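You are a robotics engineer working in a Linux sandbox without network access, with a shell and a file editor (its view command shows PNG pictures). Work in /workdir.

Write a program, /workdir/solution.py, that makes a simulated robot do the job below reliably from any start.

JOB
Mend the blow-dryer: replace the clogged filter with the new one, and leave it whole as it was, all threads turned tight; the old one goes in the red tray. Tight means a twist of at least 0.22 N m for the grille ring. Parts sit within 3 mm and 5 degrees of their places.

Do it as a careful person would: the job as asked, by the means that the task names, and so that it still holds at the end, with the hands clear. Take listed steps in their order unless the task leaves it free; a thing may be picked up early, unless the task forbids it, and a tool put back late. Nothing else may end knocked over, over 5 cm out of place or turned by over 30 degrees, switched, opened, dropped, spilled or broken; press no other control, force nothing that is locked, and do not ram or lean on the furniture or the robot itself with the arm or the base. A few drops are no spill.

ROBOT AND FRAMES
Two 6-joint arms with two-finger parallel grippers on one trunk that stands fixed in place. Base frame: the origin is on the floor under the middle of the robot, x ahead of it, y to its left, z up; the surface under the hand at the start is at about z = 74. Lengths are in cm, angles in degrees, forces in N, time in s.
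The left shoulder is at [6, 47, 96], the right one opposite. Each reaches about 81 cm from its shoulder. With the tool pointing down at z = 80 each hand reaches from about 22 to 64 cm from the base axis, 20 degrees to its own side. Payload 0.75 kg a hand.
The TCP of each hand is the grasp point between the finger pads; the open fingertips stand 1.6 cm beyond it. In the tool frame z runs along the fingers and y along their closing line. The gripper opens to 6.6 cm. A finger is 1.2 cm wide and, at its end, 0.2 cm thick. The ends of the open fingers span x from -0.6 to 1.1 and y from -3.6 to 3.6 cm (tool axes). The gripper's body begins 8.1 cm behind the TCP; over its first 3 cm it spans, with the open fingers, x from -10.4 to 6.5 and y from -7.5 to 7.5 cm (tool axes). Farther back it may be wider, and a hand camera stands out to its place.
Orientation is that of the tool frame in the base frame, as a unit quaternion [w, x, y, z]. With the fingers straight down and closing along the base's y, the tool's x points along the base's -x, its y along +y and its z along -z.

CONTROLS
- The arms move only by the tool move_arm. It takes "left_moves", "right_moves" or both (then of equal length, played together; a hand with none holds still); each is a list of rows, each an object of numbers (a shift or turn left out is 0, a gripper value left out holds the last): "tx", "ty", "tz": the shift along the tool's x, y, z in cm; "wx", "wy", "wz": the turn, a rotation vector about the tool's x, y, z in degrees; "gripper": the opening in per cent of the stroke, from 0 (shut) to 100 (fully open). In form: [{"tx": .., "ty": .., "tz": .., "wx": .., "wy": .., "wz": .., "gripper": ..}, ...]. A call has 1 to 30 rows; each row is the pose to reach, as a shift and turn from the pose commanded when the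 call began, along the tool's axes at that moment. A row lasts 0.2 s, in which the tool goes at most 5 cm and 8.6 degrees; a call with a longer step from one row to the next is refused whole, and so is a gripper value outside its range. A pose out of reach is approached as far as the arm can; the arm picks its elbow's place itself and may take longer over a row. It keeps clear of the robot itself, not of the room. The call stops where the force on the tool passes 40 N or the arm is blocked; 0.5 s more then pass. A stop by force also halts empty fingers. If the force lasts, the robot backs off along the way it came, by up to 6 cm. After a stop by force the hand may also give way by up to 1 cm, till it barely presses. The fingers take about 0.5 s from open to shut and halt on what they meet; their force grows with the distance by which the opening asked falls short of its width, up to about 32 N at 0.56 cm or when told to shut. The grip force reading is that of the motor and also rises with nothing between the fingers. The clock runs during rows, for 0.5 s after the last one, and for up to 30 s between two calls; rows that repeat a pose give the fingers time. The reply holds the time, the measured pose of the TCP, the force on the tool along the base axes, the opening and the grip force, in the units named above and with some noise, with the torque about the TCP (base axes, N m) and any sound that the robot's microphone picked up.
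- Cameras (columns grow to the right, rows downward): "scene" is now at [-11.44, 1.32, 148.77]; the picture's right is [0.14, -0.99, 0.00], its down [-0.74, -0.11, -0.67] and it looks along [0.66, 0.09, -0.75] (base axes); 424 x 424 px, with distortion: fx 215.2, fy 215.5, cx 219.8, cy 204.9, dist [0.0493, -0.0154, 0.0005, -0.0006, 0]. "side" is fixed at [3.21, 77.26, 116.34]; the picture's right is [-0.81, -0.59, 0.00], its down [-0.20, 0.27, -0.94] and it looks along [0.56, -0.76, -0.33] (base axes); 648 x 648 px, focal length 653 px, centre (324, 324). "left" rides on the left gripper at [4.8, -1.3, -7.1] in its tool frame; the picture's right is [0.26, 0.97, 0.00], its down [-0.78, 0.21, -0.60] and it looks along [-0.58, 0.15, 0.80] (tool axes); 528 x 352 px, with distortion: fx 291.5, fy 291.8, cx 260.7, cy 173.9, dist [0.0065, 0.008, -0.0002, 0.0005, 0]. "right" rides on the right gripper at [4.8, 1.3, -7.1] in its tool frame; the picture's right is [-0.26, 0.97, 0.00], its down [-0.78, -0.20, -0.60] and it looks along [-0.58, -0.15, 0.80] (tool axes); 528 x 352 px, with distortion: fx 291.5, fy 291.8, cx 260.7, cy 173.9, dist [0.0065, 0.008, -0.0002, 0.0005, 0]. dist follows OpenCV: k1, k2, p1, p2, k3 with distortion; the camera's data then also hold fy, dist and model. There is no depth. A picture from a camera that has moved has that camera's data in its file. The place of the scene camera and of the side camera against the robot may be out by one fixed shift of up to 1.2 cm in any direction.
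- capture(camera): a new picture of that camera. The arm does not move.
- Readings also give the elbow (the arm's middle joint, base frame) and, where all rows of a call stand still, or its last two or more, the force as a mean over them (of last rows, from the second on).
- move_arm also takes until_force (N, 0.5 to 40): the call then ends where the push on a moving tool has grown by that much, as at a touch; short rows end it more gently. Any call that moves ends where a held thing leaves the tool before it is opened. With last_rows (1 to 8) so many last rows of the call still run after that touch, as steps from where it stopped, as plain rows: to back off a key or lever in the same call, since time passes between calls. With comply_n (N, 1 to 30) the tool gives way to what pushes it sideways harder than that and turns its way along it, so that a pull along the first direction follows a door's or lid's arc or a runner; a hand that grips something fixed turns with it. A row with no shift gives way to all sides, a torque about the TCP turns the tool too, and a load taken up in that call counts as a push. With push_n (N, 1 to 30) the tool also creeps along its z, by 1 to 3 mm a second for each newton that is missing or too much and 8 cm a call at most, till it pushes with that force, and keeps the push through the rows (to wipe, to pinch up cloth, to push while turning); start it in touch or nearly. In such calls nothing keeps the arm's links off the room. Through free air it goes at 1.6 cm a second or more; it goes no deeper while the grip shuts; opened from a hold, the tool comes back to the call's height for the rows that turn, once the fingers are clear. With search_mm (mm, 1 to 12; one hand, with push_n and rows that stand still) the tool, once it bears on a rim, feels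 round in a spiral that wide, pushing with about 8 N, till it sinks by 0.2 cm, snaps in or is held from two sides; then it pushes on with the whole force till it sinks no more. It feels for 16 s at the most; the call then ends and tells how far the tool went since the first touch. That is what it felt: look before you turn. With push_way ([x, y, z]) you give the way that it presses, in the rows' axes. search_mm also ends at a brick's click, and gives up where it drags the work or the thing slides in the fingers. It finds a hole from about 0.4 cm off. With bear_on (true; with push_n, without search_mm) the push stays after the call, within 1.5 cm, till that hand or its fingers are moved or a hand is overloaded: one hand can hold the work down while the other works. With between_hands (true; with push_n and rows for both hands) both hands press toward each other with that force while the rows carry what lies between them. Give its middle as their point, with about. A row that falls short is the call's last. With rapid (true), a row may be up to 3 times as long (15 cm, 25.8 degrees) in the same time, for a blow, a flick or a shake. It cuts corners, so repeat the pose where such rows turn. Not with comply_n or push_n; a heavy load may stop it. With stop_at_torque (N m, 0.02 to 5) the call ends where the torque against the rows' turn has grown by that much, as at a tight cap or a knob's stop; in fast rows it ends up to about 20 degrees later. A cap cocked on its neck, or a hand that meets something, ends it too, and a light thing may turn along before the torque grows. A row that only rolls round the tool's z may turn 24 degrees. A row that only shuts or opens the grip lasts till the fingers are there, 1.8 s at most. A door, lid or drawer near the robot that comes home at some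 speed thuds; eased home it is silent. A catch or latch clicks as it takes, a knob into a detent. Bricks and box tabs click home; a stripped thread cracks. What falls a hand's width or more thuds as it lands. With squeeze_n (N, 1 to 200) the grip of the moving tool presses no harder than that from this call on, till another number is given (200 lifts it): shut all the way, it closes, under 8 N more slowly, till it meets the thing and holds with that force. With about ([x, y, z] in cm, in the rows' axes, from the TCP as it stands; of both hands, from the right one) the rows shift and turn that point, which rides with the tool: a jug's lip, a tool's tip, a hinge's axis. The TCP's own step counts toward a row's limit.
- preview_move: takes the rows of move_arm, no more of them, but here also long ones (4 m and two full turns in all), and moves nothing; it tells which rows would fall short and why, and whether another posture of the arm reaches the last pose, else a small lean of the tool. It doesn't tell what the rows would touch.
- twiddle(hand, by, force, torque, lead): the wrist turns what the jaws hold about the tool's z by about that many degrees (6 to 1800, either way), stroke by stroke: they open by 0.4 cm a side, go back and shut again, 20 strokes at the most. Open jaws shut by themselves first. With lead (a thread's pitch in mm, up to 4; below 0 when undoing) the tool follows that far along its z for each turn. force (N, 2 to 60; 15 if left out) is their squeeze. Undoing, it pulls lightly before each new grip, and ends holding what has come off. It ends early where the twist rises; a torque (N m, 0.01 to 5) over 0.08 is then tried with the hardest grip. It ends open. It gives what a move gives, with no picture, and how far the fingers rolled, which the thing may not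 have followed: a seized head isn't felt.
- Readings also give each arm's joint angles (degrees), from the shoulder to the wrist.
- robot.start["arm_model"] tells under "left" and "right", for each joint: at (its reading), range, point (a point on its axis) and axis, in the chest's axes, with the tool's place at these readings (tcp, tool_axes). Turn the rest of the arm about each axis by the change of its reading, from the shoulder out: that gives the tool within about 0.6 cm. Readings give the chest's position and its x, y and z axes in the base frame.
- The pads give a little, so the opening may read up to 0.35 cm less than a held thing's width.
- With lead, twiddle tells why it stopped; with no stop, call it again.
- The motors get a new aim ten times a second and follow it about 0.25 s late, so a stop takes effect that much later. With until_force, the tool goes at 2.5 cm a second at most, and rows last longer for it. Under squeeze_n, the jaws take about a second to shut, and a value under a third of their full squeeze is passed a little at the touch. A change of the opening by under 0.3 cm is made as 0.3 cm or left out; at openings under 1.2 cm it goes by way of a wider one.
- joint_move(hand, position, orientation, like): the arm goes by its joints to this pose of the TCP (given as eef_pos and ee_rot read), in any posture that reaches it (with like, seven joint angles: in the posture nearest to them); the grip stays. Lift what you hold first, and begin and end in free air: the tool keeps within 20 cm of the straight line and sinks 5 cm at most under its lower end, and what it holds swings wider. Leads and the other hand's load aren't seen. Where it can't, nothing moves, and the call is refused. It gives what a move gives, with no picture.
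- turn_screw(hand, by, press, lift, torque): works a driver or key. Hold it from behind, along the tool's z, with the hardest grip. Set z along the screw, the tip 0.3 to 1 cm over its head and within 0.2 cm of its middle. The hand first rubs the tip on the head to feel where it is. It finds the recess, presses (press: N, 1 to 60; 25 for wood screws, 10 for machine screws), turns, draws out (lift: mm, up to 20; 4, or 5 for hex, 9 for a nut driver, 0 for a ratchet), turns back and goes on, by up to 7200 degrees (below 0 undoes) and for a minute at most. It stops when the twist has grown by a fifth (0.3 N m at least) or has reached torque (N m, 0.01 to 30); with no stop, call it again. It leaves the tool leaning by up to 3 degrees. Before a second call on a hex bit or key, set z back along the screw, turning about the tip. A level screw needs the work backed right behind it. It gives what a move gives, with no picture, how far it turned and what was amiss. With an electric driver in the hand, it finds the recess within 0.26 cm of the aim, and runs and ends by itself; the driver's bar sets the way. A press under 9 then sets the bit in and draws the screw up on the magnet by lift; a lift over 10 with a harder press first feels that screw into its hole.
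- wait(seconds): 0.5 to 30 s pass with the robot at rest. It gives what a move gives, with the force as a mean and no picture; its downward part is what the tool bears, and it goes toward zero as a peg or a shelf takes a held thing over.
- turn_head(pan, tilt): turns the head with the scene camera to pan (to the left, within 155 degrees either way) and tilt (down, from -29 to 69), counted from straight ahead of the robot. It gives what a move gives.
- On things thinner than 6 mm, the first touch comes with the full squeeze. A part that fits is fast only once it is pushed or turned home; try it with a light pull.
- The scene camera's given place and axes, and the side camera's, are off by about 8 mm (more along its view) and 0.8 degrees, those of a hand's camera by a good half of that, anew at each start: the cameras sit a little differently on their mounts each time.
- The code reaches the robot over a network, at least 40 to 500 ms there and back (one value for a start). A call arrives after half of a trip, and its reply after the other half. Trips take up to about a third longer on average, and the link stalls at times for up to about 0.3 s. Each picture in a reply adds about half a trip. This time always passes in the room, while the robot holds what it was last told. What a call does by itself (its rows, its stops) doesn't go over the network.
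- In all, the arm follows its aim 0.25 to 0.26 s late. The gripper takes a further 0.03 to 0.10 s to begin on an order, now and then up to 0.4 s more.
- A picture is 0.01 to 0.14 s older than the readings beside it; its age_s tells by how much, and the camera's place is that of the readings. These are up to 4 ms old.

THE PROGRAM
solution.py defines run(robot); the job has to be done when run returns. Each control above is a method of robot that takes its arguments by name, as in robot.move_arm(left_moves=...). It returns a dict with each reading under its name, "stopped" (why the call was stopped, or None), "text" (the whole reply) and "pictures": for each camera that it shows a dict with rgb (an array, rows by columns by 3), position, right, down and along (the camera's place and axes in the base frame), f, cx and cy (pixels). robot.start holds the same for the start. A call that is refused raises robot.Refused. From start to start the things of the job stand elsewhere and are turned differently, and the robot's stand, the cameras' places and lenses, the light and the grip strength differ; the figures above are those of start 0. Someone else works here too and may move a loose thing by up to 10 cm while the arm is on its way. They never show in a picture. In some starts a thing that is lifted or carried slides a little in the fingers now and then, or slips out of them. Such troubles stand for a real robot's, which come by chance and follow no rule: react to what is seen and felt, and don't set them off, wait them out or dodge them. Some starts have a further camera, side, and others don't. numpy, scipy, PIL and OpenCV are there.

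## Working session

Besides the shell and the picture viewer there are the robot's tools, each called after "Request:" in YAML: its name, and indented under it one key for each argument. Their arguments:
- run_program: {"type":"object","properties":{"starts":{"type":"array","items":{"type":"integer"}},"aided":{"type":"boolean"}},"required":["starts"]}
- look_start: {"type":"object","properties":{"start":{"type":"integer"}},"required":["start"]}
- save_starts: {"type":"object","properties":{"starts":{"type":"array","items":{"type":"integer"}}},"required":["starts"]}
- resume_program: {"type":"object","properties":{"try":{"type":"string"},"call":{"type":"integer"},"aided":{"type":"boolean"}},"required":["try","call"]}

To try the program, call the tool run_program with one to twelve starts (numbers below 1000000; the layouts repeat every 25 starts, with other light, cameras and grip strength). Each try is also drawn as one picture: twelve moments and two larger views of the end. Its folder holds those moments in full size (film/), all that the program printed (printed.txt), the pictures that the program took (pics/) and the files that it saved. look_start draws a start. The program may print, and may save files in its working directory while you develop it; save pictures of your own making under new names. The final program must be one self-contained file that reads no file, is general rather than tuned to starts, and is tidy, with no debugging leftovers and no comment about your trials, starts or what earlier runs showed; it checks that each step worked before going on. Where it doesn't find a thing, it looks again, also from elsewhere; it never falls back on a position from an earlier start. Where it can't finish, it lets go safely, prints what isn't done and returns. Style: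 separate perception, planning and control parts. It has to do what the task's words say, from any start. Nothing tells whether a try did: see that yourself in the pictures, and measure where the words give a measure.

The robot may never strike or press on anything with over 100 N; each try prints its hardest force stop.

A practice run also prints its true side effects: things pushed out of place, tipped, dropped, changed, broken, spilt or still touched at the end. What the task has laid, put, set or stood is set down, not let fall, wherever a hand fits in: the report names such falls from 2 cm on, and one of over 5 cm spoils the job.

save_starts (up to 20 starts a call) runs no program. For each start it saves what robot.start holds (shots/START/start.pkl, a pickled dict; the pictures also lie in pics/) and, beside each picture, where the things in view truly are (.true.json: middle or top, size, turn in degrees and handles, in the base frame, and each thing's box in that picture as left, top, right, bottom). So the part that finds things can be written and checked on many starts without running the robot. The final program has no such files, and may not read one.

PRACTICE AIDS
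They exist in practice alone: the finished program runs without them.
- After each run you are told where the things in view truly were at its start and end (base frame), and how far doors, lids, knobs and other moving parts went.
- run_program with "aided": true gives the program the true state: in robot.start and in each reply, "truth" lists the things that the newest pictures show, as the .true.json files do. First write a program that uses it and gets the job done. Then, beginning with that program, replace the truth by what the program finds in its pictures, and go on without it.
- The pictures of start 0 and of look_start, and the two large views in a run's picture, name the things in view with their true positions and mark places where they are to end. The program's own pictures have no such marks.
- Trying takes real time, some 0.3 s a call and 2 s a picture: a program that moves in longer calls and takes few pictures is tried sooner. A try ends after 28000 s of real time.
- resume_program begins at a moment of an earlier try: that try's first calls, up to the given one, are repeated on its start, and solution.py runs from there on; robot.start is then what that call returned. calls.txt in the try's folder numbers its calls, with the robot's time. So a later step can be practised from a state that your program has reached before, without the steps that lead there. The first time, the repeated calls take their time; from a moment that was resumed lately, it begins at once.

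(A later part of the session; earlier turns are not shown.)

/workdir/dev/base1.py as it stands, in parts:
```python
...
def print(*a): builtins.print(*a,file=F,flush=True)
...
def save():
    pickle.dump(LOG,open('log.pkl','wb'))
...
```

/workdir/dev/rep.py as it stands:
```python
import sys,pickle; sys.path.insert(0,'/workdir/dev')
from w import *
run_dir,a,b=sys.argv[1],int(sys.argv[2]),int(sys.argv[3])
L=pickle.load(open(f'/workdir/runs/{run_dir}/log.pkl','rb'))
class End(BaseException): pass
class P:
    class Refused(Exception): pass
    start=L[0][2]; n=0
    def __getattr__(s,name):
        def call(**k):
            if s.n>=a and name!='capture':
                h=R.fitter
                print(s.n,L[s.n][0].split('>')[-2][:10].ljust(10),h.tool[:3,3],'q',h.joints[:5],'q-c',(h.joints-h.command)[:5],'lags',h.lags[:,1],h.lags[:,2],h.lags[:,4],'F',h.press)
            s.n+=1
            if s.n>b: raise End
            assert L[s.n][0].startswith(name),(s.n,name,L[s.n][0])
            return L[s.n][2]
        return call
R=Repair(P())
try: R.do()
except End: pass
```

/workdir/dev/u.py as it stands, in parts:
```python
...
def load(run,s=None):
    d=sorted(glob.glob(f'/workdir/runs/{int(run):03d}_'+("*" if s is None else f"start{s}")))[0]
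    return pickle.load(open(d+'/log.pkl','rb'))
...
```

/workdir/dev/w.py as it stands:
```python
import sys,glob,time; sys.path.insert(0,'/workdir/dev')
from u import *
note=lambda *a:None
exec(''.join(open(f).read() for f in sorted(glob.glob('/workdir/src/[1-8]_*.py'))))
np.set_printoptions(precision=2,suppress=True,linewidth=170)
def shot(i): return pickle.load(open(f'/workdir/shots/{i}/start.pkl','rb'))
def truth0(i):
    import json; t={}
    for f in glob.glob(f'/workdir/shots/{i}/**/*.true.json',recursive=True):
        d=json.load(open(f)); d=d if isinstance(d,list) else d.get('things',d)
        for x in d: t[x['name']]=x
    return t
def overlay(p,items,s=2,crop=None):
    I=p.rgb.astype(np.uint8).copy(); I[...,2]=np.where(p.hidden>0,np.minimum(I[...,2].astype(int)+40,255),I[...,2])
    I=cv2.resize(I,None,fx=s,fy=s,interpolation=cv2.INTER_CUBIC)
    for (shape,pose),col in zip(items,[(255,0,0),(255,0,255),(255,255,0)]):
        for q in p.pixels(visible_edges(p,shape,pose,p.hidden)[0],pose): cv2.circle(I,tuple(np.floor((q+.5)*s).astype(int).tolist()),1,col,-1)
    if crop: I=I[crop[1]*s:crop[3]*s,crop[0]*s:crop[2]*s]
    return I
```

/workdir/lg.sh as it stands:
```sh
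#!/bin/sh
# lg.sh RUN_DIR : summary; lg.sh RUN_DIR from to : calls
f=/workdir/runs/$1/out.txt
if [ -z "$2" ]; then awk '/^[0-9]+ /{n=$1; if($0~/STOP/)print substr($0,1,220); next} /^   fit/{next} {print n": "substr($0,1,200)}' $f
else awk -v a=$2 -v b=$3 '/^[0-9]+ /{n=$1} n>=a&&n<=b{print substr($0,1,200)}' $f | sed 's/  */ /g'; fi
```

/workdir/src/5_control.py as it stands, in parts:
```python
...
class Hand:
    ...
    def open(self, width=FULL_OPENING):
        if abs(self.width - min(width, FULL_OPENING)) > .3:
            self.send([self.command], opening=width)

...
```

```bash
cd /workdir; ./lg.sh 026_start309 196 256 | cut -c1-175
```

```text
197 284 feel_down>trim 1 [53.6 14.49 91.78] q6 32.6 w 5.85 Fz -1.0 Tz 0.02 ne[53.4, 14.7, 88.7]y-107t2 bl[53.3, 14.7, 89.4]y-90t2 gr[53.2, 14.8, 90.2]y50t2 
198 284 feel_down>trim 1 [53.75 14.4 91.6 ] q6 32.6 w 5.85 Fz 1.7 Tz -0.03 ne[53.4, 14.7, 88.7]y-107t2 bl[53.3, 14.7, 89.4]y-90t2 gr[53.4, 14.7, 90.0]y50t1 
199 285 feel_down>trim 1 [53.6 14.44 90.84] q6 32.6 w 5.85 Fz -1.8 Tz 0.02 ne[53.4, 14.7, 88.7]y-107t2 bl[53.3, 14.7, 89.4]y-90t2 gr[53.3, 14.7, 89.3]y50t2 
200 286 feel_down>trim 1 [53.7 14.43 90.65] q6 32.5 w 5.85 Fz 1.3 Tz -0.04 ne[53.4, 14.7, 88.7]y-107t2 bl[53.4, 14.7, 89.4]y-90t2 gr[53.3, 14.7, 89.1]y50t2 
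201 287 feel_down>trim 1 [53.75 14.41 90.64] q6 32.5 w 5.85 Fz 4.6 Tz -0.01 ne[53.4, 14.7, 88.7]y-107t2 bl[53.4, 14.7, 89.4]y-90t2 gr[53.4, 14.7, 89.1]y50t2 
202 288 feel_down>trim 1 [53.79 14.4 90.63] q6 32.5 w 5.85 Fz 19.0 Tz -0.06 ne[53.5, 14.7, 88.7]y-107t2 bl[53.4, 14.7, 89.4]y-90t2 gr[53.4, 14.7, 89.1]y50t2 
 fit 80 pic 203 best_fit 1 0.64 [53.32 14.44 88.69] tilt[1.2 2. ] d [0.01 0.02 0.02]
 fit 81 pic 203 best_fit 1 0.64 [53.32 14.44 88.69] tilt[1.2 2. ] d [0.01 0.02 0.02]
 fit 82 pic 203 track_dryer 5 0.81 [53.35 14.46 88.89] tilt[1.1 2.1] d [ 0.21 -0.01 0.05]
rel [-0.07 -0.01 -0.21] tilt[ 0.1 -0.1] aim [ 0.05 -0.02 0. ] [0.4 0.02 1.94] tilt[-1.3 -0.6]
204 290 let_go_at_neck>release 3 [53.83 14.39 90.63] q6 32.5 w 6.59 Fz -0.1 Tz -0.01 ne[53.5, 14.8, 88.7]y-107t2 bl[53.4, 14.7, 89.4]y-90t2 gr[53.4, 14.7, 89.1]y50t2 
205 292 let_go_at_neck>back_off 5 [53.98 14.39 93.93] q6 32.5 w 6.59 Fz -2.6 Tz 0.02 ne[53.5, 14.8, 88.7]y-107t2 bl[53.4, 14.7, 89.4]y-90t2 gr[53.4, 14.7, 89.1]y50t2 
 fit 83 pic 206 best_fit 1 0.70 [53.31 14.49 88.82] tilt[0.8 1.8] d [-0.03 0.02 0.32]
 fit 84 pic 206 track_dryer 4 0.75 [53.39 14.62 89.11] tilt[-1.5 3.1] d [0.04 0.16 0.22]
seated? [-0.08 -0.12 0.09] tilt[ 2.2 -1.5]
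 fit 85 pic 207 track_dryer 5 0.65 [53.31 14.47 89.19] tilt[0.6 2. ] d [-0.08 -0.14 0.07]
208 297 tighten_stroke>grip_ring 17 [53.06 14.87 92.84] q6 163.9 w 6.59 Fz 0.6 Tz 0.01 ne[53.5, 14.8, 88.7]y-107t2 bl[53.4, 14.7, 89.4]y-90t2 gr[53.4, 14.7, 89.1]y50t2 
 fit 86 pic 209 track_dryer 5 0.73 [53.45 14.59 88.93] tilt[4.5 4.2] d [ 0.14 0.12 -0.25]
210 299 grip_ring>settle 1 [53.56 14.83 91.42] q6 164.0 w 6.59 Fz -1.4 Tz 0.0 ne[53.5, 14.8, 88.7]y-107t2 bl[53.4, 14.7, 89.4]y-90t2 gr[53.4, 14.7, 89.1]y50t2 
211 300 settle>trim 1 [53.46 14.82 91.38] q6 164.0 w 6.59 Fz 0.1 Tz -0.03 ne[53.5, 14.7, 88.7]y-107t2 bl[53.4, 14.7, 89.4]y-90t2 gr[53.4, 14.7, 89.1]y50t2 
212 300 settle>trim 1 [53.41 14.62 91.94] q6 164.0 w 6.59 Fz -0.1 Tz 0.03 ne[53.5, 14.7, 88.7]y-107t2 bl[53.4, 14.7, 89.4]y-90t2 gr[53.4, 14.7, 89.1]y50t2 
213 302 grip_ring>settle 2 [53.31 14.98 90.02] q6 164.1 w 6.59 Fz -1.7 Tz 0.01 ne[53.5, 14.7, 88.7]y-107t2 bl[53.4, 14.7, 89.4]y-90t2 gr[53.4, 14.7, 89.1]y50t2 
214 302 settle>trim 1 [53.35 14.81 90.52] q6 164.0 w 6.59 Fz 1.0 Tz -0.01 ne[53.5, 14.7, 88.7]y-107t2 bl[53.4, 14.7, 89.4]y-90t2 gr[53.4, 14.7, 89.1]y50t2 
215 304 grip_ring>take 1 [53.4 14.56 91.8 ] q6 164.2 w 5.88 Fz 2.1 Tz 0.0 ne[53.4, 14.9, 88.7]y-105t2 bl[53.5, 14.7, 89.4]y-91t2 gr[53.6, 14.5, 90.3]y49t2 
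216 305 feel_down>trim 1 [53.37 14.61 91.69] q6 164.2 w 5.88 Fz 2.1 Tz -0.01 ne[53.4, 14.9, 88.7]y-105t2 bl[53.5, 14.7, 89.4]y-91t2 gr[53.6, 14.6, 90.2]y49t2 
217 306 feel_down>trim 1 [53.37 14.6 91.65] q6 164.2 w 5.88 Fz 3.5 Tz 0.0 ne[53.3, 14.9, 88.7]y-105t2 bl[53.4, 14.7, 89.4]y-91t2 gr[53.5, 14.6, 90.2]y49t4 
218 307 feel_down>trim 1 [53.37 14.58 91.51] q6 164.4 w 5.88 Fz 10.9 Tz -0.03 ne[53.3, 14.9, 88.7]y-105t2 bl[53.4, 14.7, 89.4]y-91t2 gr[53.5, 14.6, 90.1]y49t8 
219 308 take>release 3 [53.38 14.58 91.28] q6 164.4 w 6.59 Fz 1.2 Tz -0.03 ne[53.3, 14.9, 88.7]y-105t2 bl[53.5, 14.7, 89.4]y-91t2 gr[53.5, 14.6, 89.8]y49t16 
SETBACK the fingers missed the ring
220 310 attempt>back_off 5 [53.54 14.49 94.92] q6 164.4 w 6.59 Fz -2.6 Tz 0.01 bl[53.5, 14.7, 89.4]y-91t2 gr[53.5, 14.6, 89.8]y49t16 
221 311 tighten_stroke>grip_ring 2 [53.69 14.27 92.89] q6 164.4 w 6.59 Fz 0.9 Tz -0.03 ne[53.3, 14.9, 88.7]y-105t2 bl[53.5, 14.7, 89.4]y-91t2 gr[53.5, 14.6, 89.8]y49t16 
 fit 87 pic 222 track_dryer 5 0.59 [53.64 14.35 89.25] tilt[4.7 5.2] d [ 0.19 -0.24 0.32]
223 312 grip_ring>settle 1 [53.72 14.06 92.39] q6 164.3 w 6.59 Fz -2.3 Tz 0.03 ne[53.3, 14.9, 88.7]y-105t2 bl[53.5, 14.7, 89.4]y-91t2 gr[53.5, 14.6, 89.8]y49t16 
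224 313 settle>trim 1 [53.81 14.35 91.86] q6 164.3 w 6.59 Fz -0.3 Tz 0.0 ne[53.3, 14.9, 88.7]y-105t2 bl[53.5, 14.7, 89.4]y-91t2 gr[53.5, 14.6, 89.8]y49t16 
225 314 settle>trim 1 [53.74 14.37 92.12] q6 164.3 w 6.59 Fz -0.2 Tz -0.03 ne[53.3, 14.9, 88.7]y-105t2 bl[53.5, 14.7, 89.4]y-91t2 gr[53.5, 14.6, 89.8]y49t16 
226 316 grip_ring>settle 2 [53.67 14.46 90.13] q6 164.2 w 6.59 Fz 1.2 Tz -0.01 ne[53.3, 14.9, 88.7]y-105t2 bl[53.5, 14.7, 89.4]y-91t2 gr[53.5, 14.6, 89.8]y49t16 
227 316 settle>trim 1 [53.57 14.48 90.45] q6 164.2 w 6.59 Fz 0.0 Tz 0.02 ne[53.3, 14.9, 88.7]y-105t2 bl[53.5, 14.7, 89.4]y-91t2 gr[53.5, 14.6, 89.8]y49t16 
228 317 settle>trim 1 [53.54 14.42 90.7 ] q6 164.2 w 6.59 Fz -1.7 Tz 0.01 ne[53.3, 14.9, 88.7]y-105t2 bl[53.5, 14.7, 89.4]y-91t2 gr[53.5, 14.6, 89.8]y49t16 
229 319 grip_ring>take 1 [53.56 14.39 90.72] q6 164.2 w 5.88 Fz 6.8 Tz 0.01 ne[53.3, 14.9, 88.7]y-105t2 bl[53.5, 14.7, 89.4]y-91t2 gr[53.5, 14.6, 89.8]y49t16 
230 320 feel_down>trim 1 [53.55 14.38 90.72] q6 164.2 w 5.88 Fz 3.2 Tz -0.01 ne[53.3, 14.9, 88.7]y-105t2 bl[53.5, 14.7, 89.4]y-91t2 gr[53.5, 14.6, 89.8]y49t16 
231 321 feel_down>trim 1 [53.55 14.37 90.69] q6 164.2 w 5.88 Fz 6.8 Tz 0.0 ne[53.3, 14.9, 88.7]y-105t2 bl[53.5, 14.7, 89.4]y-91t2 gr[53.5, 14.6, 89.8]y49t16 
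232 322 turn_ring>turn 30 [53.6 14.32 90.71] q6 160.0 w 5.88 Fz 8.5 Tz -0.09 ne[53.4, 14.8, 88.7]y-105t2 bl[53.5, 14.6, 89.4]y-96t2 gr[53.6, 14.6, 89.8]y45t16 STOP stopped in 
233 323 turn_ring>turn 1 [53.62 14.31 90.88] q6 159.0 w 5.88 Fz 8.6 Tz 0.01 ne[53.4, 14.8, 88.7]y-105t2 bl[53.5, 14.7, 89.4]y-96t2 gr[53.6, 14.6, 89.9]y44t16 
234 324 turn_ring>turn 1 [53.57 14.38 91.24] q6 157.0 w 5.88 Fz -2.0 Tz 0.03 ne[53.3, 14.8, 88.7]y-105t2 bl[53.4, 14.7, 89.4]y-96t2 gr[53.6, 14.6, 90.3]y42t16 
235 325 turn_ring>turn 1 [53.56 14.3 90.95] q6 155.0 w 5.88 Fz -0.6 Tz 0.02 ne[53.3, 14.8, 88.7]y-105t2 bl[53.4, 14.7, 89.4]y-96t2 gr[53.6, 14.6, 90.0]y40t16 
236 326 turn_ring>turn 1 [53.52 14.36 91.18] q6 153.2 w 5.88 Fz -2.1 Tz 0.03 ne[53.3, 14.8, 88.7]y-105t2 bl[53.4, 14.7, 89.4]y-96t2 gr[53.5, 14.6, 90.2]y38t16 
237 327 turn_ring>turn 1 [53.64 14.31 91.05] q6 151.0 w 5.88 Fz 1.6 Tz 0.01 ne[53.3, 14.8, 88.7]y-105t2 bl[53.4, 14.7, 89.4]y-96t2 gr[53.6, 14.6, 90.1]y36t16 
238 328 turn_ring>turn 1 [53.59 14.3 91.38] q6 149.2 w 5.88 Fz -0.5 Tz 0.02 ne[53.3, 14.8, 88.7]y-105t2 bl[53.4, 14.8, 89.4]y-96t2 gr[53.6, 14.6, 90.4]y34t16 
239 328 turn_ring>turn 1 [53.65 14.31 91.28] q6 147.1 w 5.88 Fz 2.4 Tz 0.03 ne[53.3, 14.8, 88.7]y-105t2 bl[53.4, 14.8, 89.4]y-96t2 gr[53.6, 14.6, 90.3]y32t16 
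240 329 turn_ring>turn 1 [53.66 14.39 91.03] q6 145.2 w 5.88 Fz 5.1 Tz 0.05 ne[53.3, 14.8, 88.7]y-105t2 bl[53.4, 14.8, 89.4]y-96t2 gr[53.6, 14.7, 90.1]y30t16 
241 330 turn_ring>turn 1 [53.62 14.28 90.95] q6 143.5 w 5.88 Fz 6.4 Tz 0.05 ne[53.3, 14.8, 88.7]y-105t2 bl[53.4, 14.7, 89.4]y-97t2 gr[53.6, 14.6, 90.0]y28t15 
242 331 turn_ring>turn 1 [53.63 14.24 90.95] q6 141.2 w 5.88 Fz 4.9 Tz 0.08 ne[53.3, 14.8, 88.7]y-105t2 bl[53.5, 14.7, 89.4]y-99t2 gr[53.6, 14.5, 90.0]y26t15 
turns 1.935799908159596 twist 0.08
off home [ 0.55 -0.65 0.42]
243 333 tighten_stroke>end_stroke 7 [53.23 15.06 91.88] q6 139.3 w 5.88 Fz -0.6 Tz -0.03 ne[53.3, 14.8, 88.7]y-105t2 bl[53.5, 14.7, 89.4]y-100t2 gr[53.3, 15.2, 90.8]y25t8 
anchor True [ 0.1 1.98 -0.03 0.01 0.18 0.22]
245 336 let_go_at_neck>release 3 [53.17 15.03 91.61] q6 138.7 w 6.59 Fz 0.3 Tz 0.02 ne[53.3, 14.8, 88.7]y-105t2 bl[53.4, 14.8, 89.4]y-100t2 gr[53.3, 15.0, 89.9]y23t20 
246 338 let_go_at_neck>back_off 5 [52.93 15.33 95.39] q6 139.1 w 6.59 Fz -2.2 Tz -0.01 gr[53.3, 15.0, 89.9]y23t20 
247 340 tighten_stroke>grip_ring 6 [53.02 15.25 93.35] q6 163.6 w 6.59 Fz -1.8 Tz -0.02 ne[53.3, 14.8, 88.7]y-105t2 bl[53.4, 14.8, 89.4]y-100t2 gr[53.3, 15.0, 89.9]y23t20 
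 fit 88 pic 248 track_dryer 5 0.34 [52.99 14.59 87.82] tilt[6. 1.9] d [-0.11 -0.26 -1.43]
249 342 tighten_stroke>grip_ring 5 [53. 15.22 93.16] q6 130.9 w 6.59 Fz -1.3 Tz 0.05 ne[53.3, 14.8, 88.7]y-105t2 bl[53.4, 14.8, 89.4]y-100t2 gr[53.3, 15.0, 89.9]y23t20 
 fit 89 pic 250 track_dryer 5 0.24 [53.13 14.75 89.49] tilt[2.1 3. ] d [ 0.03 -0.09 0.24]
251 344 tighten_stroke>grip_ring 4 [53.13 14.94 93.35] q6 104.3 w 6.59 Fz -1.8 Tz -0.01 ne[53.3, 14.8, 88.7]y-105t2 bl[53.4, 14.8, 89.4]y-100t2 gr[53.3, 15.0, 89.9]y23t20 
 fit 90 pic 252 track_dryer 5 0.36 [53.22 14.58 88.48] tilt[-1.4 0.5] d [ 0.12 -0.27 -0.77]
253 346 tighten_stroke>grip_ring 3 [53.3 15.03 93.5 ] q6 83.0 w 6.59 Fz -1.6 Tz -0.01 ne[53.3, 14.8, 88.7]y-105t2 bl[53.4, 14.8, 89.4]y-100t2 gr[53.3, 15.0, 89.9]y23t20 
 fit 91 pic 254 track_dryer 5 0.38 [53.1 14.64 89.23] tilt[-2.4 0.3] d [ 0. -0.21 -0.02]
SETBACK the ring is not seen clearly on the dryer
255 349 tighten_stroke>grip_ring 11 [53.09 15.23 93.12] q6 163.5 w 6.59 Fz 0.5 Tz -0.06 ne[53.3, 14.8, 88.7]y-105t2 bl[53.4, 14.8, 89.4]y-100t2 gr[53.3, 15.0, 89.9]y23t20 
 fit 92 pic 256 track_dryer 5 0.36 [52.94 14.64 87.76] tilt[6.1 2. ] d [-0.16 -0.2 -1.49]
```

```bash
cd /workdir && python dev/rep.py 026_start309 205 247 | sed 's/  */ /g' | sed 's/lags.*F/F/' ; python - <<'E'
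import pickle
L=pickle.load(open('/workdir/runs/026_start309/log.pkl','rb'))
for i in (214,215,234,235):
    print(i,L[i][1]); print(L[i][2]['text'][:700])
E
```

```text
207 look [53.99 14.41 94.04] q [32.65 52.94 28.26 4.51 96.46] q-c [ 0.09 2.98 0.49 -0.01 -0.23] F -2.6
209 look [52.96 15. 92.65] q [33.13 52.08 32.49 3.35 96.47] q-c [-0.09 2.33 1.87 -0.07 -1.08] F 0.6
210 move [53.56 14.83 91.42] q [33.46 55.29 28.63 1.85 97.37] q-c [-0.4 0.5 0.29 0.42 0.02] F -1.4
211 trim [53.46 14.82 91.38] q [33.49 54.76 29.73 1.97 96.78] q-c [-0.37 2.52 1.39 -0.05 -0.51] F 0.1
212 trim [53.41 14.62 91.94] q [33.6 54. 30.12 2.2 96.42] q-c [-0.26 2.32 1.77 -0.25 -0.64] F -0.1
213 move [53.31 14.98 90.02] q [33.63 56.09 29.79 1.4 96.99] q-c [-0.2 0.07 1.33 0.09 -0.52] F -1.7
214 trim [53.35 14.81 90.52] q [33.61 54.83 31.24 1.81 95.68] q-c [-0.22 1.81 2.78 0.03 -1.46] F 1.0
215 take [53.4 14.56 91.8 ] q [33.8 54.44 29.53 1.77 96.75] q-c [-0.03 0.89 1.07 -0.01 -0.4 ] F 2.1
216 trim [53.37 14.61 91.69] q [33.81 54.56 29.5 1.69 96.89] q-c [-0.03 -0.29 1.04 0.17 -0.44] F 2.1
217 trim [53.37 14.6 91.65] q [33.85 54.85 29.03 1.6 97.21] q-c [ 0.02 -0.35 0.56 0.3 -0.23] F 3.5
218 trim [53.37 14.58 91.51] q [33.9 55.1 28.81 1.5 97.31] q-c [ 0.06 -0.45 0.35 0.44 -0.25] F 10.9
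Setback: the fingers missed the ring.
219 release [53.38 14.58 91.28] q [33.89 55.01 29.43 1.5 96.78] q-c [ 0.08 1.19 1. 0.01 -0.54] F 1.2
220 move [53.54 14.49 94.92] q [33.86 51.91 28.41 1.55 97.52] q-c [-0.03 3.15 0.55 0.01 -0.07] F -2.6
222 look [53.71 14.3 92.72] q [33.96 54.13 28.36 1.43 96.61] q-c [ 0.09 1. -1.17 -0.11 0.56] F 0.9
223 move [53.72 14.06 92.39] q [33.94 54.38 28.53 2.06 96.02] q-c [ 0.29 3.64 -2.17 -0.13 1.52] F -2.3
224 trim [53.81 14.35 91.86] q [33.74 54.54 29.22 1.79 95.67] q-c [ 0.09 3.82 -1.49 0.12 0.83] F -0.3
225 trim [53.74 14.37 92.12] q [33.77 54.07 29.64 1.78 95.62] q-c [ 0.12 3.66 -1.07 -0.05 0.57] F -0.2
226 move [53.67 14.46 90.13] q [33.71 54.99 31.68 1.86 93.92] q-c [ 0.11 0.32 0.54 -0.18 -0.37] F 1.2
227 trim [53.57 14.48 90.45] q [33.7 54.55 31.9 1.97 94.11] q-c [ 0.11 2.97 0.77 -0.2 -0.48] F 0.0
228 trim [53.54 14.42 90.7 ] q [33.65 54.59 31.36 2.31 94.57] q-c [ 0.06 3.35 0.22 0.1 -0.03] F -1.7
229 take [53.56 14.39 90.72] q [33.69 54.14 32.19 2.26 93.85] q-c [ 0.09 1.03 1.05 0.04 -0.75] F 6.8
230 trim [53.55 14.38 90.72] q [33.74 54.16 32.14 2.14 93.89] q-c [ 0.14 -0.18 1.01 -0.07 -0.62] F 3.2
231 trim [53.55 14.37 90.69] q [33.74 54.38 31.77 2.16 94.15] q-c [ 0.14 -0.3 0.63 -0.03 -0.26] F 6.8
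232 turn [53.6 14.32 90.71] q [33.77 54.48 31.54 2.12 94.13] q-c [0. 0.15 0. 0. 0. ] F 8.5
233 turn [53.62 14.31 90.88] q [33.77 54.28 31.61 2.1 94.06] q-c [ 0.01 -0.06 0.07 -0.02 -0.06] F 8.6
234 turn [53.57 14.38 91.24] q [33.78 54.08 31.3 1.98 94.61] q-c [ 0.02 -0.26 -0.24 -0.12 0.49] F -2.0
235 turn [53.56 14.3 90.95] q [33.78 54.18 31.66 2.21 94.16] q-c [ 0.01 -0.16 0.12 0.12 0.05] F -0.6
236 turn [53.52 14.36 91.18] q [33.75 54.2 31.19 2.22 94.77] q-c [-0.02 -0.14 -0.35 0.14 0.66] F -2.1
237 turn [53.64 14.31 91.05] q [33.81 54.29 31.27 1.97 94.32] q-c [ 0.04 -0.06 -0.27 -0.1 0.21] F 1.6
238 turn [53.59 14.3 91.38] q [33.8 54.52 30.19 2.1 95.3 ] q-c [ 0.03 0.17 -1.35 0.04 1.2 ] F -0.5
239 turn [53.65 14.31 91.28] q [33.8 54.56 30.29 1.98 95.08] q-c [ 0.03 0.22 -1.25 -0.07 0.99] F 2.4
240 turn [53.66 14.39 91.03] q [33.77 54.53 30.84 1.86 94.72] q-c [ 0. 0.18 -0.7 -0.18 0.63] F 5.1
241 turn [53.62 14.28 90.95] q [33.76 54.49 31.07 2.21 94.45] q-c [-0.01 0.14 -0.47 0.18 0.36] F 6.4
242 turn [53.63 14.24 90.95] q [33.83 54.52 31.02 2.1 94.4 ] q-c [ 0.06 0.17 -0.53 0.08 0.32] F 4.9
243 move [53.23 15.06 91.88] q [32.26 43.18 50.96 5.36 79.54] q-c [ 0.22 1.95 -0.5 -0.5 0.61] F -0.6
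244 move [53.18 15.03 91.62] q [32.14 43.21 51.42 5.86 79.1 ] q-c [ 0.1 1.98 -0.03 0.01 0.18] F -1.1
245 release [53.17 15.03 91.61] q [32.15 43.19 51.48 5.86 79.07] q-c [0.09 1.46 0.28 0.01 0.1 ] F 0.3
246 move [52.93 15.33 95.39] q [32.02 42.28 45.87 5.76 86.03] q-c [ 0.15 3.01 0.21 -0.01 0.33] F -2.2
214 {'left_moves': [{'tx': 0.26851532165072456, 'ty': 0.1637412336606161, 'tz': -3.0127210215396474, 'wx': 0.4577928624795252, 'wy': 3.3549431405920784, 'wz': 0.1394733521617195}]}
time: 302.5
left_eef_pos: [53.35, 14.81, 90.52]
left_ee_rot: [0.013, 0.907, -0.42, -0.018]
left_contact_force: [9.4, -6.4, 1.0]
left_wrist_torque: [0.08, 0.0, -0.01]
left_gripper_width: 6.59
left_grasp_force: 0.0
left_joint angles: [33.6, 54.8, 0.0, 31.3, 1.8, 95.7, 164.0]
left_elbow: [29.31, 31.51, 108.4]
right_eef_pos: [31.73, -37.81, 102.27]
right_ee_rot: [0.01, -0.001, 1.0, 0.004]
right_contact_force: [0.9, 0.5, -0.1]
right_wrist_torque: [-0.01, -0.01, 0.0]
right_gripper_width: 6.59
right_grasp_force: 0.1
right_joint angles: [19.7, -16.5, 0.0, 114.5, 0.0, 80.7, 19.5]
right_elbow: [3.43, -47.88, 126.5]
left joints allow a turn about the tool's z of: [340.0, -10.0]
chest position: [0.01, 0
215 {'left_moves': [{'tx': -0.03804259219349859, 'ty': -0.006093351143910297, 'tz': 0.5274510630676446, 'wx': -0.14195311804907917, 'wy': -0.5051387282567841, 'wz': -0.01607400728116, 'gripper': 0.0}]}
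time: 304.0
left_eef_pos: [53.4, 14.56, 91.8]
left_ee_rot: [0.014, 0.907, -0.42, -0.009]
left_contact_force: [4.8, -3.2, 2.1]
left_wrist_torque: [0.01, 0.1, 0.0]
left_gripper_width: 5.88
left_grasp_force: 33.3
left_joint angles: [33.8, 54.3, 0.0, 29.8, 1.8, 96.6, 164.2]
left_elbow: [29.11, 31.49, 108.71]
right_eef_pos: [31.73, -37.81, 102.27]
right_ee_rot: [0.01, -0.001, 1.0, 0.004]
right_contact_force: [0.1, -0.2, 0.3]
right_wrist_torque: [0.01, -0.01, -0.05]
right_gripper_width: 6.59
right_grasp_force: 0.1
right_joint angles: [19.7, -16.5, 0.0, 114.5, 0.0, 80.7, 19.5]
right_elbow: [3.43, -47.88, 126.5]
left joints allow a turn about the tool's z of: [340.0, -10.0]
chest position: [0.01, 0.
234 {'left_moves': [{'tx': 5.872271167106646e-06, 'ty': -0.004412654859770271, 'tz': 0.001109811382050907, 'wx': 0.012418207975533462, 'wy': -0.001568928739170047, 'wz': 1.999186997523555}]}
time: 323.7
left_eef_pos: [53.57, 14.38, 91.24]
left_ee_rot: [0.017, 0.879, -0.476, -0.002]
left_contact_force: [-7.9, 6.4, -2.0]
left_wrist_torque: [-0.09, -0.08, 0.03]
left_gripper_width: 5.88
left_grasp_force: 33.3
left_joint angles: [33.8, 54.1, 0.0, 31.3, 2.0, 94.7, 157.0]
left_elbow: [29.1, 31.61, 108.8]
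right_eef_pos: [31.73, -37.81, 102.27]
right_ee_rot: [0.01, -0.001, 1.0, 0.004]
right_contact_force: [0.3, -0.1, 0.2]
right_wrist_torque: [0.0, -0.04, 0.01]
right_gripper_width: 6.59
right_grasp_force: 0.0
right_joint angles: [19.7, -16.5, 0.0, 114.5, 0.0, 80.7, 19.5]
right_elbow: [3.43, -47.88, 126.5]
left joints allow a turn about the tool's z of: [330.0, -10.0]
chest position: [0.01
235 {'left_moves': [{'tx': -7.664086886904897e-06, 'ty': -0.004411348183069208, 'tz': 0.0011113223717842402, 'wx': 0.01238944727146151, 'wy': -0.0015932702401006272, 'wz': 1.999196457599713}]}
time: 324.7
left_eef_pos: [53.56, 14.3, 90.95]
left_ee_rot: [0.019, 0.871, -0.491, -0.002]
left_contact_force: [-4.3, 1.4, -0.6]
left_wrist_torque: [-0.03, -0.08, 0.02]
left_gripper_width: 5.88
left_grasp_force: 32.9
left_joint angles: [33.8, 54.2, 0.0, 31.6, 2.2, 94.2, 155.0]
left_elbow: [29.11, 31.51, 108.7]
right_eef_pos: [31.73, -37.81, 102.27]
right_ee_rot: [0.01, -0.001, 1.0, 0.004]
right_contact_force: [-0.3, 0.1, 0.2]
right_wrist_torque: [0.01, -0.05, -0.03]
right_gripper_width: 6.59
right_grasp_force: 0.1
right_joint angles: [19.7, -16.5, 0.0, 114.5, 0.0, 80.7, 19.5]
right_elbow: [3.43, -47.88, 126.5]
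left joints allow a turn about the tool's z of: [330.0, -20.0]
chest position: [0.
```

```bash
cd /workdir && cat > dev/jit.py <<'E'
import glob,pickle,numpy as np
from multiprocessing import Pool
def one(d):
    L=pickle.load(open(d+'/log.pkl','rb')); out=[]; last=None
    for n,k,o in L:
        if 'left_joint angles' not in o: continue
        q=np.array(o['left_joint angles'])
        if n.startswith('move_arm') and 'left_moves' in k and last is not None and ('settle>trim' in n or '>open' in n):
            out.append((last[3],q[3]-last[3],'>open' in n,int(d.split('start')[1]),np.hypot(*o['left_contact_force'][:2])))
        last=q
    return out
with Pool(4) as p: D=np.array(sum(p.map(one,sorted(glob.glob('runs/02[3-6]_*'))),[]))
np.save('tmp/jit.npy',D)
for lo,hi in ((20,30),(30,33),(33,36),(36,39),(39,42),(42,46),(46,50),(50,56),(56,65),(65,80),(80,130)):
    for op in (0,1):
        m=(D[:,0]>=lo)&(D[:,0]<hi)&(D[:,2]==op)
        if m.sum(): print(lo,hi,'open' if op else 'trim',m.sum(),'rms %.2f max %.2f  F %.1f'%(np.sqrt((D[m,1]**2).mean()),abs(D[m,1]).max(),np.sqrt((D[m,4]**2).mean())))
for s in np.unique(D[:,3]):
    m=(D[:,3]==s)&(D[:,0]<42); m2=(D[:,3]==s)&(D[:,0]>=42)
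    print(int(s),m.sum(),'%.2f'%np.sqrt((D[m,1]**2).mean()) if m.sum() else '-',m2.sum(),'%.2f'%np.sqrt((D[m2,1]**2).mean()),end=' | ')
E
python dev/jit.py
```

```text
20 30 trim 121 rms 0.81 max 3.20  F 7.9
20 30 open 51 rms 0.53 max 1.50  F 8.4
30 33 trim 197 rms 0.80 max 3.50  F 7.7
30 33 open 38 rms 0.61 max 1.80  F 7.1
33 36 trim 137 rms 0.63 max 2.40  F 8.2
33 36 open 9 rms 0.62 max 1.20  F 6.8
36 39 trim 151 rms 0.48 max 1.40  F 7.9
36 39 open 15 rms 0.37 max 0.80  F 6.6
39 42 trim 156 rms 0.40 max 1.20  F 7.6
39 42 open 14 rms 0.35 max 0.90  F 6.2
42 46 trim 215 rms 0.41 max 1.40  F 6.8
42 46 open 5 rms 0.75 max 1.20  F 6.1
46 50 trim 74 rms 0.37 max 1.10  F 6.5
46 50 open 10 rms 0.35 max 0.80  F 2.3
50 56 trim 95 rms 0.37 max 1.00  F 6.2
50 56 open 33 rms 0.30 max 0.80  F 4.4
56 65 trim 141 rms 0.28 max 1.30  F 4.9
56 65 open 56 rms 0.33 max 0.90  F 4.4
65 80 trim 88 rms 0.24 max 0.80  F 4.2
65 80 open 16 rms 0.11 max 0.20  F 4.0
80 130 trim 151 rms 0.13 max 0.50  F 2.8
80 130 open 59 rms 0.09 max 0.30  F 2.8
119 48 0.48 6 0.26 | 206 27 0.43 10 0.29 | 207 0 - 26 0.22 | 208 0 - 39 0.30 | 209 21 0.42 24 0.43 | 210 18 0.56 25 0.27 | 212 7 0.39 32 0.31 | 213 0 - 39 0.27 | 215 0 - 94 0.35 | 217 0 - 22 0.25 | 218 13 0.45 33 0.29 | 220 0 - 35 0.23 | 222 0 - 68 0.24 | 303 15 0.44 28 0.24 | 306 31 0.50 5 0.36 | 309 131 0.71 95 0.44 | 311 32 0.74 10 0.15 | 314 32 0.60 24 0.25 | 316 23 0.66 17 0.25 | 319 65 0.71 23 0.14 | 321 0 - 27 0.20 | 324 0 - 41 0.25 | 402 19 0.36 38 0.31 | 406 63 0.82 22 0.38 | 411 18 0.44 6 0.14 | 413 0 - 32 0.20 | 420 0 - 39 0.23 | 423 26 0.46 10 0.29 | 431 32 0.42 10 0.05 | 434 30 0.64 19 0.20 | 436 39 0.49 20 0.13 | 444 29 0.45 20 0.35 | 455 22 0.52 14 0.27 | 459 34 0.65 25 0.29 | 466 34 1.10 19 0.30 | 469 39 0.65 10 0.17 | 477 16 0.52 27 0.26 |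 487 25 0.51 42 0.27 | 
```

```bash
cd /workdir && cat > dev/jit2.py <<'E'
import glob,pickle,numpy as np
np.set_printoptions(precision=2,suppress=True,linewidth=170)
L=pickle.load(open('runs/026_start309/log.pkl','rb'))
for i,(n,k,o) in enumerate(L):
    if (203<=i<=209 or i>=383) :
        p=o.get('pictures',{}).get('left')
        print(i,n.split(':')[0],o.get('time'),o.get('left_eef_pos'),o.get('left_joint angles'),p and (p['position'],p.get('age_s')))
E
python dev/jit2.py; grep -l search_mm -r dev runs/*/solution.py runs/*/calls.txt 2>/dev/null | head; ls runs/026_start309 runs | head -30
```

```text
203 capture None None None (array([49.26, 13.66, 97.95]), 0.044)
204 move_arm 290.2 [53.83, 14.39, 90.63] [32.7, 54.5, 0.0, 31.8, 4.5, 93.6, 32.5] None
205 move_arm 291.9 [53.98, 14.39, 93.93] [32.7, 53.0, 0.0, 28.4, 4.5, 96.4, 32.5] None
206 capture None None None (array([ 49.21,  13.83, 101.21]), 0.046)
207 capture None None None (array([ 49.21,  13.83, 101.24]), 0.046)
208 move_arm 297.2 [53.06, 14.87, 92.84] [33.1, 52.3, 0.0, 31.7, 3.5, 96.7, 163.9] None
209 capture None None None (array([57.39, 12.43, 99.64]), 0.044)
383 move_arm 493.4 [54.4, 15.28, 94.49] [32.0, 50.7, 0.0, 31.7, 3.6, 94.3, 33.0] None
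384 capture None None None (array([ 49.5 ,  14.56, 101.6 ]), 0.047)
385 move_arm 497.0 [53.62, 13.39, 95.69] [34.2, 50.9, 0.0, 29.0, 2.9, 95.2, -35.9] None
386 joint_move 498.0 [53.69, 13.39, 94.11] [34.2, 52.7, 0.0, 28.6, 2.8, 95.3, -35.9] None
387 capture None None None (array([ 50.73,  18.03, 100.72]), 0.021)
388 capture None None None (array([ 50.74,  18.05, 100.64]), 0.041)
389 capture None None None (array([ 50.72,  18.09, 100.57]), 0.039)
390 capture None None None (array([ 50.75,  18.09, 100.51]), 0.049)
391 capture None None None (array([ 50.75,  18.1 , 100.46]), 0.035)
392 capture None None None (array([ 50.76,  18.1 , 100.42]), 0.048)
393 capture None None None (array([ 50.75,  18.1 , 100.38]), 0.017)
394 capture None None None (array([ 50.76,  18.1 , 100.34]), 0.027)
395 capture None None None (array([ 50.76,  18.09, 100.3 ]), 0.019)
396 capture None None None (array([ 50.81,  18.09, 100.62]), 0.042)
397 capture None None None (array([ 50.82,  18.08, 100.62]), 0.032)
398 capture None None None (array([ 50.83,  18.07, 100.6 ]), 0.025)
399 capture None None None (array([ 50.84,  18.07, 100.58]), 0.031)
400 capture None None None (array([ 50.82,  18.07, 100.54]), 0.024)
401 move_arm 541.8 [31.96, 37.61, 102.62] [17.7, -17.7, 0.0, 115.1, 3.1, 78.9, 16.8] None
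runs:
003_start0
004_start1
005_start0
005_start3
005_start9
006_start0
007_start0
008_start0
009_start0
010_start1
011_start1
012_start1
013_start1
014_start0
014_start12
014_start20
014_start9
015_start10
015_start12
015_start16
015_start20
016_start13
016_start15
016_start19
016_start6
017_start2
017_start21
017_start4
018_start11
```

```bash
cd /workdir && ./lg.sh 026_start309 326 386 | grep -v "^ fit" | sed 's/ q6 [-0-9.]*//; s/ Tz [-0-9.]*//' | cut -c1-165
```

```text
326 442 insert>go 15 [53.91 14.91 93.3 ] w 5.85 Fz -0.6 ne[53.3, 14.8, 88.7]y-105t2 bl[53.2, 14.7, 89.4]y-99t2 gr[53.5, 15.1, 91.6]y96t3 
rel [0.09 0.34 2.28] tilt[0. 1.5] aim [ 0.01 -0.18 0. ] [0.4 0.01 2. ] tilt[-0.6 -0.3]
328 444 insert>settle 1 [53.8 14.7 91.87] w 5.85 Fz 1.1 ne[53.3, 14.8, 88.7]y-105t2 bl[53.2, 14.6, 89.4]y-98t2 gr[53.4, 14.9, 90.2]y96t2 
329 445 settle>trim 1 [53.7 14.57 91.97] w 5.85 Fz 0.1 ne[53.3, 14.8, 88.7]y-105t2 bl[53.2, 14.6, 89.4]y-98t2 gr[53.4, 14.7, 90.3]y96t2 
330 446 settle>trim 1 [53.7 14.53 92.19] w 5.85 Fz -2.6 ne[53.3, 14.8, 88.7]y-105t2 bl[53.2, 14.6, 89.4]y-98t2 gr[53.4, 14.7, 90.5]y96t2 
rel [ 0.11 -0.04 1.16] tilt[0.1 1.1] aim [ 0.01 -0.18 0. ] [0.4 0.01 1.99] tilt[-0.6 -0.3]
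332 447 feel_down>trim 1 [53.79 14.39 91.88] w 5.85 Fz 2.5 ne[53.3, 14.8, 88.7]y-105t2 bl[53.2, 14.6, 89.4]y-98t2 gr[53.4, 14.6, 90.3]y96t2 
333 448 feel_down>trim 1 [53.78 14.37 91.76] w 5.85 Fz 13.0 ne[53.2, 14.8, 88.7]y-105t2 bl[53.2, 14.6, 89.4]y-98t2 gr[53.4, 14.6, 90.2]y96t3 
rel [ 0.15 -0.16 0.77] tilt[0.5 4. ] aim [ 0.01 -0.18 0. ] [0.44 0.01 1.98] tilt[-0.5 1.5]
335 450 insert>settle 1 [53.92 14.59 91.86] w 5.85 Fz 1.2 ne[53.2, 14.8, 88.7]y-105t2 bl[53.2, 14.7, 89.4]y-98t2 gr[53.6, 14.8, 90.2]y96t3 
336 451 settle>trim 1 [53.58 14.65 92.34] w 5.85 Fz 0.5 ne[53.2, 14.8, 88.7]y-105t2 bl[53.2, 14.7, 89.4]y-98t2 gr[53.3, 14.8, 90.7]y96t3 
337 452 settle>trim 1 [53.28 14.73 92.35] w 5.85 Fz 0.8 ne[53.2, 14.8, 88.7]y-105t2 bl[53.2, 14.7, 89.4]y-98t2 gr[53.0, 14.9, 90.7]y96t3 
338 453 settle>trim 1 [53.28 14.56 92.34] w 5.85 Fz 0.9 ne[53.2, 14.8, 88.7]y-105t2 bl[53.2, 14.7, 89.4]y-98t2 gr[53.0, 14.7, 90.7]y96t3 
339 454 settle>trim 1 [53.34 14.65 92.36] w 5.85 Fz -1.9 ne[53.2, 14.8, 88.7]y-105t2 bl[53.2, 14.7, 89.4]y-98t2 gr[53.1, 14.8, 90.7]y96t3 
rel [-0.09 -0.03 1.4 ] tilt[1.1 4.1] aim [ 0.01 -0.18 0. ] [0.51 0. 1.95] tilt[-0.6 4.7]
341 455 feel_down>trim 1 [53.42 14.57 91.82] w 5.85 Fz 5.5 ne[53.2, 14.8, 88.7]y-105t2 bl[53.3, 14.7, 89.4]y-98t2 gr[53.1, 14.8, 90.2]y96t3 
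342 456 feel_down>trim 1 [53.5 14.6 91.66] w 5.85 Fz 4.3 ne[53.3, 14.8, 88.7]y-105t2 bl[53.3, 14.7, 89.4]y-98t2 gr[53.2, 14.8, 90.1]y96t2 
343 457 feel_down>trim 1 [53.52 14.59 91.65] w 5.85 Fz 12.5 ne[53.3, 14.8, 88.7]y-105t2 bl[53.3, 14.7, 89.4]y-98t2 gr[53.2, 14.8, 90.1]y96t2 
rel [ 0.04 -0.06 0.73] tilt[1.5 0.1] aim [ 0.01 -0.18 0. ] [0.44 0. 1.95] tilt[-0.5 0.4]
345 459 insert>settle 1 [53.61 14.76 91.74] w 5.85 Fz 0.6 ne[53.3, 14.8, 88.7]y-105t2 bl[53.4, 14.8, 89.4]y-98t2 gr[53.3, 14.9, 90.1]y96t3 
346 460 settle>trim 1 [53.43 14.89 92.13] w 5.85 Fz -1.2 ne[53.3, 14.8, 88.7]y-105t2 bl[53.4, 14.8, 89.4]y-99t2 gr[53.2, 15.0, 90.5]y95t3 
347 461 settle>trim 1 [53.43 14.79 92.56] w 5.85 Fz -1.0 ne[53.3, 14.8, 88.7]y-105t2 bl[53.4, 14.8, 89.4]y-99t2 gr[53.1, 14.9, 90.9]y95t3 
rel [-0.14 0.02 1.58] tilt[ 0. -0.] aim [ 0.12 -0.24 0. ] [0.44 0.01 1.95] tilt[-0.6 0.4]
349 462 feel_down>trim 1 [53.47 14.75 91.8 ] w 5.85 Fz 4.5 ne[53.3, 14.8, 88.7]y-105t2 bl[53.4, 14.8, 89.4]y-99t2 gr[53.2, 14.9, 90.2]y95t3 
350 463 feel_down>trim 1 [53.6 14.69 91.76] w 5.85 Fz 9.3 ne[53.3, 14.8, 88.7]y-105t2 bl[53.4, 14.7, 89.4]y-99t2 gr[53.3, 14.8, 90.1]y96t4 
rel [-0.04 0.04 0.83] tilt[-0.1 -0.2] aim [ 0.12 -0.24 0. ] [0.44 0. 1.95] tilt[-0.4 0.4]
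352 465 insert>settle 1 [53.61 14.72 91.91] w 5.85 Fz -1.0 ne[53.4, 14.8, 88.7]y-105t2 bl[53.5, 14.7, 89.4]y-99t2 gr[53.3, 14.9, 90.3]y95t3 
353 466 settle>trim 1 [53.79 14.62 92.13] w 5.85 Fz -2.2 ne[53.4, 14.8, 88.7]y-105t2 bl[53.5, 14.7, 89.4]y-99t2 gr[53.5, 14.7, 89.9]y96t5 
354 467 settle>trim 1 [53.76 14.66 92.34] w 5.85 Fz -1.3 ne[53.4, 14.8, 88.7]y-105t2 bl[53.5, 14.7, 89.4]y-99t2 gr[53.5, 14.8, 90.1]y96t5 
355 468 settle>trim 1 [53.67 14.73 92.25] w 5.85 Fz 0.8 ne[53.4, 14.8, 88.7]y-105t2 bl[53.4, 14.8, 89.4]y-99t2 gr[53.4, 14.8, 90.0]y96t5 
rel [-0.02 0.04 0.72] tilt[-0.3 -2.7] aim [ 0.12 -0.24 0. ] [ 0.41 -0. 2.5 ] tilt[-0.1 -2.4]
357 469 feel_down>trim 1 [53.67 14.72 92.18] w 5.85 Fz 10.4 ne[53.4, 14.8, 88.7]y-106t2 bl[53.4, 14.8, 89.4]y-99t2 gr[53.4, 14.8, 90.0]y96t5 
rel [-0.01 0.02 0.69] tilt[-0.4 -3.2] aim [ 0.12 -0.24 0. ] [ 0.41 -0. 2.5 ] tilt[-0. -2.5]
359 471 insert>settle 1 [53.83 14.7 92.26] w 5.85 Fz -1.2 ne[53.4, 14.8, 88.7]y-106t2 bl[53.4, 14.8, 89.4]y-99t2 gr[53.4, 14.8, 90.1]y96t4 
360 472 settle>trim 1 [53.77 14.75 92.67] w 5.85 Fz -0.6 ne[53.4, 14.8, 88.7]y-106t2 bl[53.4, 14.8, 89.4]y-99t2 gr[53.4, 14.9, 90.5]y96t4 
rel [-0.07 0.04 1.16] tilt[-0.4 -0. ] aim [ 0.12 -0.24 0. ] [ 0.4 -0. 2.5] tilt[-0.1 -2.5]
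362 474 feel_down>trim 1 [53.8 14.73 92.36] w 5.85 Fz -1.5 ne[53.4, 14.8, 88.7]y-106t2 bl[53.4, 14.8, 89.4]y-99t2 gr[53.4, 14.9, 90.2]y96t4 
363 474 feel_down>trim 1 [53.92 14.65 92.2 ] w 5.85 Fz 1.5 ne[53.4, 14.8, 88.7]y-106t2 bl[53.5, 14.7, 89.4]y-99t2 gr[53.5, 14.8, 90.0]y96t4 
364 475 feel_down>trim 1 [53.94 14.64 92.18] w 5.85 Fz 6.0 ne[53.4, 14.8, 88.7]y-106t2 bl[53.5, 14.7, 89.4]y-99t2 gr[53.5, 14.8, 90.0]y96t4 
rel [ 0.05 -0. 0.66] tilt[-0.4 -0.1] aim [ 0.12 -0.24 0. ] [0.4 0. 2.5] tilt[-0.3 -2.6]
366 477 insert>back_off 2 [53.96 14.73 93.7 ] w 5.85 Fz -2.4 ne[53.4, 14.8, 88.7]y-106t2 bl[53.5, 14.7, 89.4]y-99t2 gr[53.5, 14.9, 91.5]y96t3 
367 478 insert>go 1 [53.71 15.13 93.85] w 5.85 Fz 1.4 ne[53.4, 14.8, 88.7]y-106t2 bl[53.5, 14.7, 89.4]y-99t2 gr[53.2, 15.3, 91.7]y96t3 
rel [-0.31 0.42 2.33] tilt[-0.3 1. ] aim [ 0.2 -0.28 0. ] [ 0.4 -0. 2.5] tilt[-0. -2.5]
369 480 insert>settle 1 [54.08 14.8 92.8 ] w 5.85 Fz 1.0 ne[53.4, 14.8, 88.7]y-106t2 bl[53.5, 14.7, 89.4]y-99t2 gr[53.6, 15.0, 90.6]y96t3 
370 481 settle>trim 1 [54.03 14.65 92.38] w 5.85 Fz -2.0 ne[53.4, 14.8, 88.7]y-106t2 bl[53.5, 14.7, 89.4]y-99t2 gr[53.6, 14.8, 90.2]y96t3 
371 482 settle>trim 1 [53.93 14.6 92.56] w 5.85 Fz -3.7 ne[53.4, 14.8, 88.7]y-106t2 bl[53.5, 14.7, 89.4]y-99t2 gr[53.5, 14.8, 90.4]y96t3 
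372 482 settle>trim 1 [53.93 14.56 93.27] w 5.85 Fz -0.4 ne[53.4, 14.8, 88.7]y-106t2 bl[53.5, 14.7, 89.4]y-99t2 gr[53.5, 14.7, 91.1]y96t3 
373 483 settle>trim 1 [53.94 14.59 93.43] w 5.85 Fz -2.7 ne[53.4, 14.8, 88.7]y-106t2 bl[53.5, 14.7, 89.4]y-99t2 gr[53.5, 14.7, 91.2]y96t3 
rel [ 0.04 -0.1 1.9 ] tilt[ 0.1 -1.1] aim [ 0.15 -0.27 0. ] [0.4 0. 2.5] tilt[-0.2 -2.5]
375 485 feel_down>trim 1 [53.97 14.61 92.9 ] w 5.85 Fz -1.1 ne[53.4, 14.8, 88.7]y-106t2 bl[53.5, 14.7, 89.4]y-99t2 gr[53.6, 14.8, 90.7]y96t3 
376 486 feel_down>trim 1 [54.02 14.59 92.57] w 5.85 Fz 1.4 ne[53.4, 14.8, 88.7]y-106t2 bl[53.5, 14.7, 89.4]y-99t2 gr[53.6, 14.8, 90.4]y96t2 
377 487 feel_down>trim 1 [54.03 14.59 92.25] w 5.85 Fz 4.0 ne[53.4, 14.8, 88.7]y-106t2 bl[53.5, 14.7, 89.4]y-99t2 gr[53.6, 14.8, 90.1]y96t2 
378 488 feel_down>trim 1 [54.08 14.55 91.98] w 5.88 Fz 14.5 ne[53.4, 14.8, 88.7]y-106t2 bl[53.5, 14.7, 89.4]y-99t3 gr[53.6, 14.8, 90.0]y96t5 
rel [0.05 0. 0.59] tilt[-1.4 1.7] aim [ 0.15 -0.27 0. ] [ 0.44 -0.04 2.37] tilt[ 2. -0.9]
380 489 insert>settle 1 [53.75 14.44 92.57] w 5.85 Fz -2.8 ne[53.4, 14.8, 88.7]y-106t3 bl[53.4, 14.7, 89.4]y-99t3 gr[53.4, 14.6, 90.2]y96t1 
381 491 settle>trim 1 [54.45 15.45 93.74] w 0.89 Fz 3.9 ne[53.4, 14.8, 88.7]y-106t3 bl[53.6, 14.3, 90.2]y-107t21 gr[53.9, 13.2, 91.6]y97t6 STOP stopped in row 1 (lef
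382 492 check_grip>release 3 [54.46 15.42 94.15] w 2.29 Fz -1.5 ne[53.5, 14.8, 88.7]y-106t3 bl[53.5, 14.6, 89.4]y-103t3 gr[53.6, 14.2, 89.8]y97t29 
SETBACK the ring slipped out of the fingers
383 493 find>open 1 [54.4 15.28 94.49] w 6.59 Fz -3.1 ne[53.5, 14.8, 88.7]y-106t3 bl[53.5, 14.6, 89.4]y-103t3 gr[53.6, 14.2, 89.8]y97t29 
seated? [ 0.03 -0.6 0.99] tilt[32.7 6.3]
385 497 grasp>go 10 [53.62 13.39 95.69] w 6.59 Fz -3.0 gr[53.6, 14.2, 89.8]y97t29 
anchor True [ 0.07 0.12 0.84 0.07 -0.41 -0.08]
SETBACK the ring was not where it had been seen
seated? [ 0.64 -1.64 -11.84] tilt[61.4 55.7]
SETBACK the hand cannot get at the ring
seated? [ 0.88 -1.71 -11.9 ] tilt[80.5 23.1]
SETBACK the hand cannot get at the ring
seated? [ 1.11 -1.67 -11.93] tilt[80.8 22.1]
SETBACK the hand cannot get at the ring
seated? [ 1.32 -1.65 -11.93] tilt[80.6 22.4]
SETBACK the hand cannot get at the ring
seated? [ 1.55 -1.62 -11.92] tilt[80.5 22.4]
SETBACK the hand cannot get at the ring
seated? [ 1.78 -1.56 -11.92] tilt[80.7 21.6]
SETBACK the hand cannot get at the ring
seated? [ 2.01 -1.54 -11.9 ] tilt[80.1 22.8]
SETBACK the hand cannot get at the ring
seated? [ 2.25 -1.49 -11.9 ] tilt[80.4 22. ]
SETBACK the hand cannot get at the ring
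seated? [ 2.48 -1.26 -11.91] tilt[81.6 20.6]
SETBACK the hand cannot get at the ring
seated? [ 2.73 -1.17 -11.85] tilt[81.9 19.9]
SETBACK the hand cannot get at the ring
seated? [ 2.42 -1.25 -11.86] tilt[81.9 19.9]
SETBACK the hand cannot get at the ring
seated? [ 2.67 -1.18 -11.85] tilt[81.9 20. ]
SETBACK the hand cannot get at the ring
seated? [ 2.35 -1.27 -11.86] tilt[81.4 21.2]
SETBACK the hand cannot get at the ring
```

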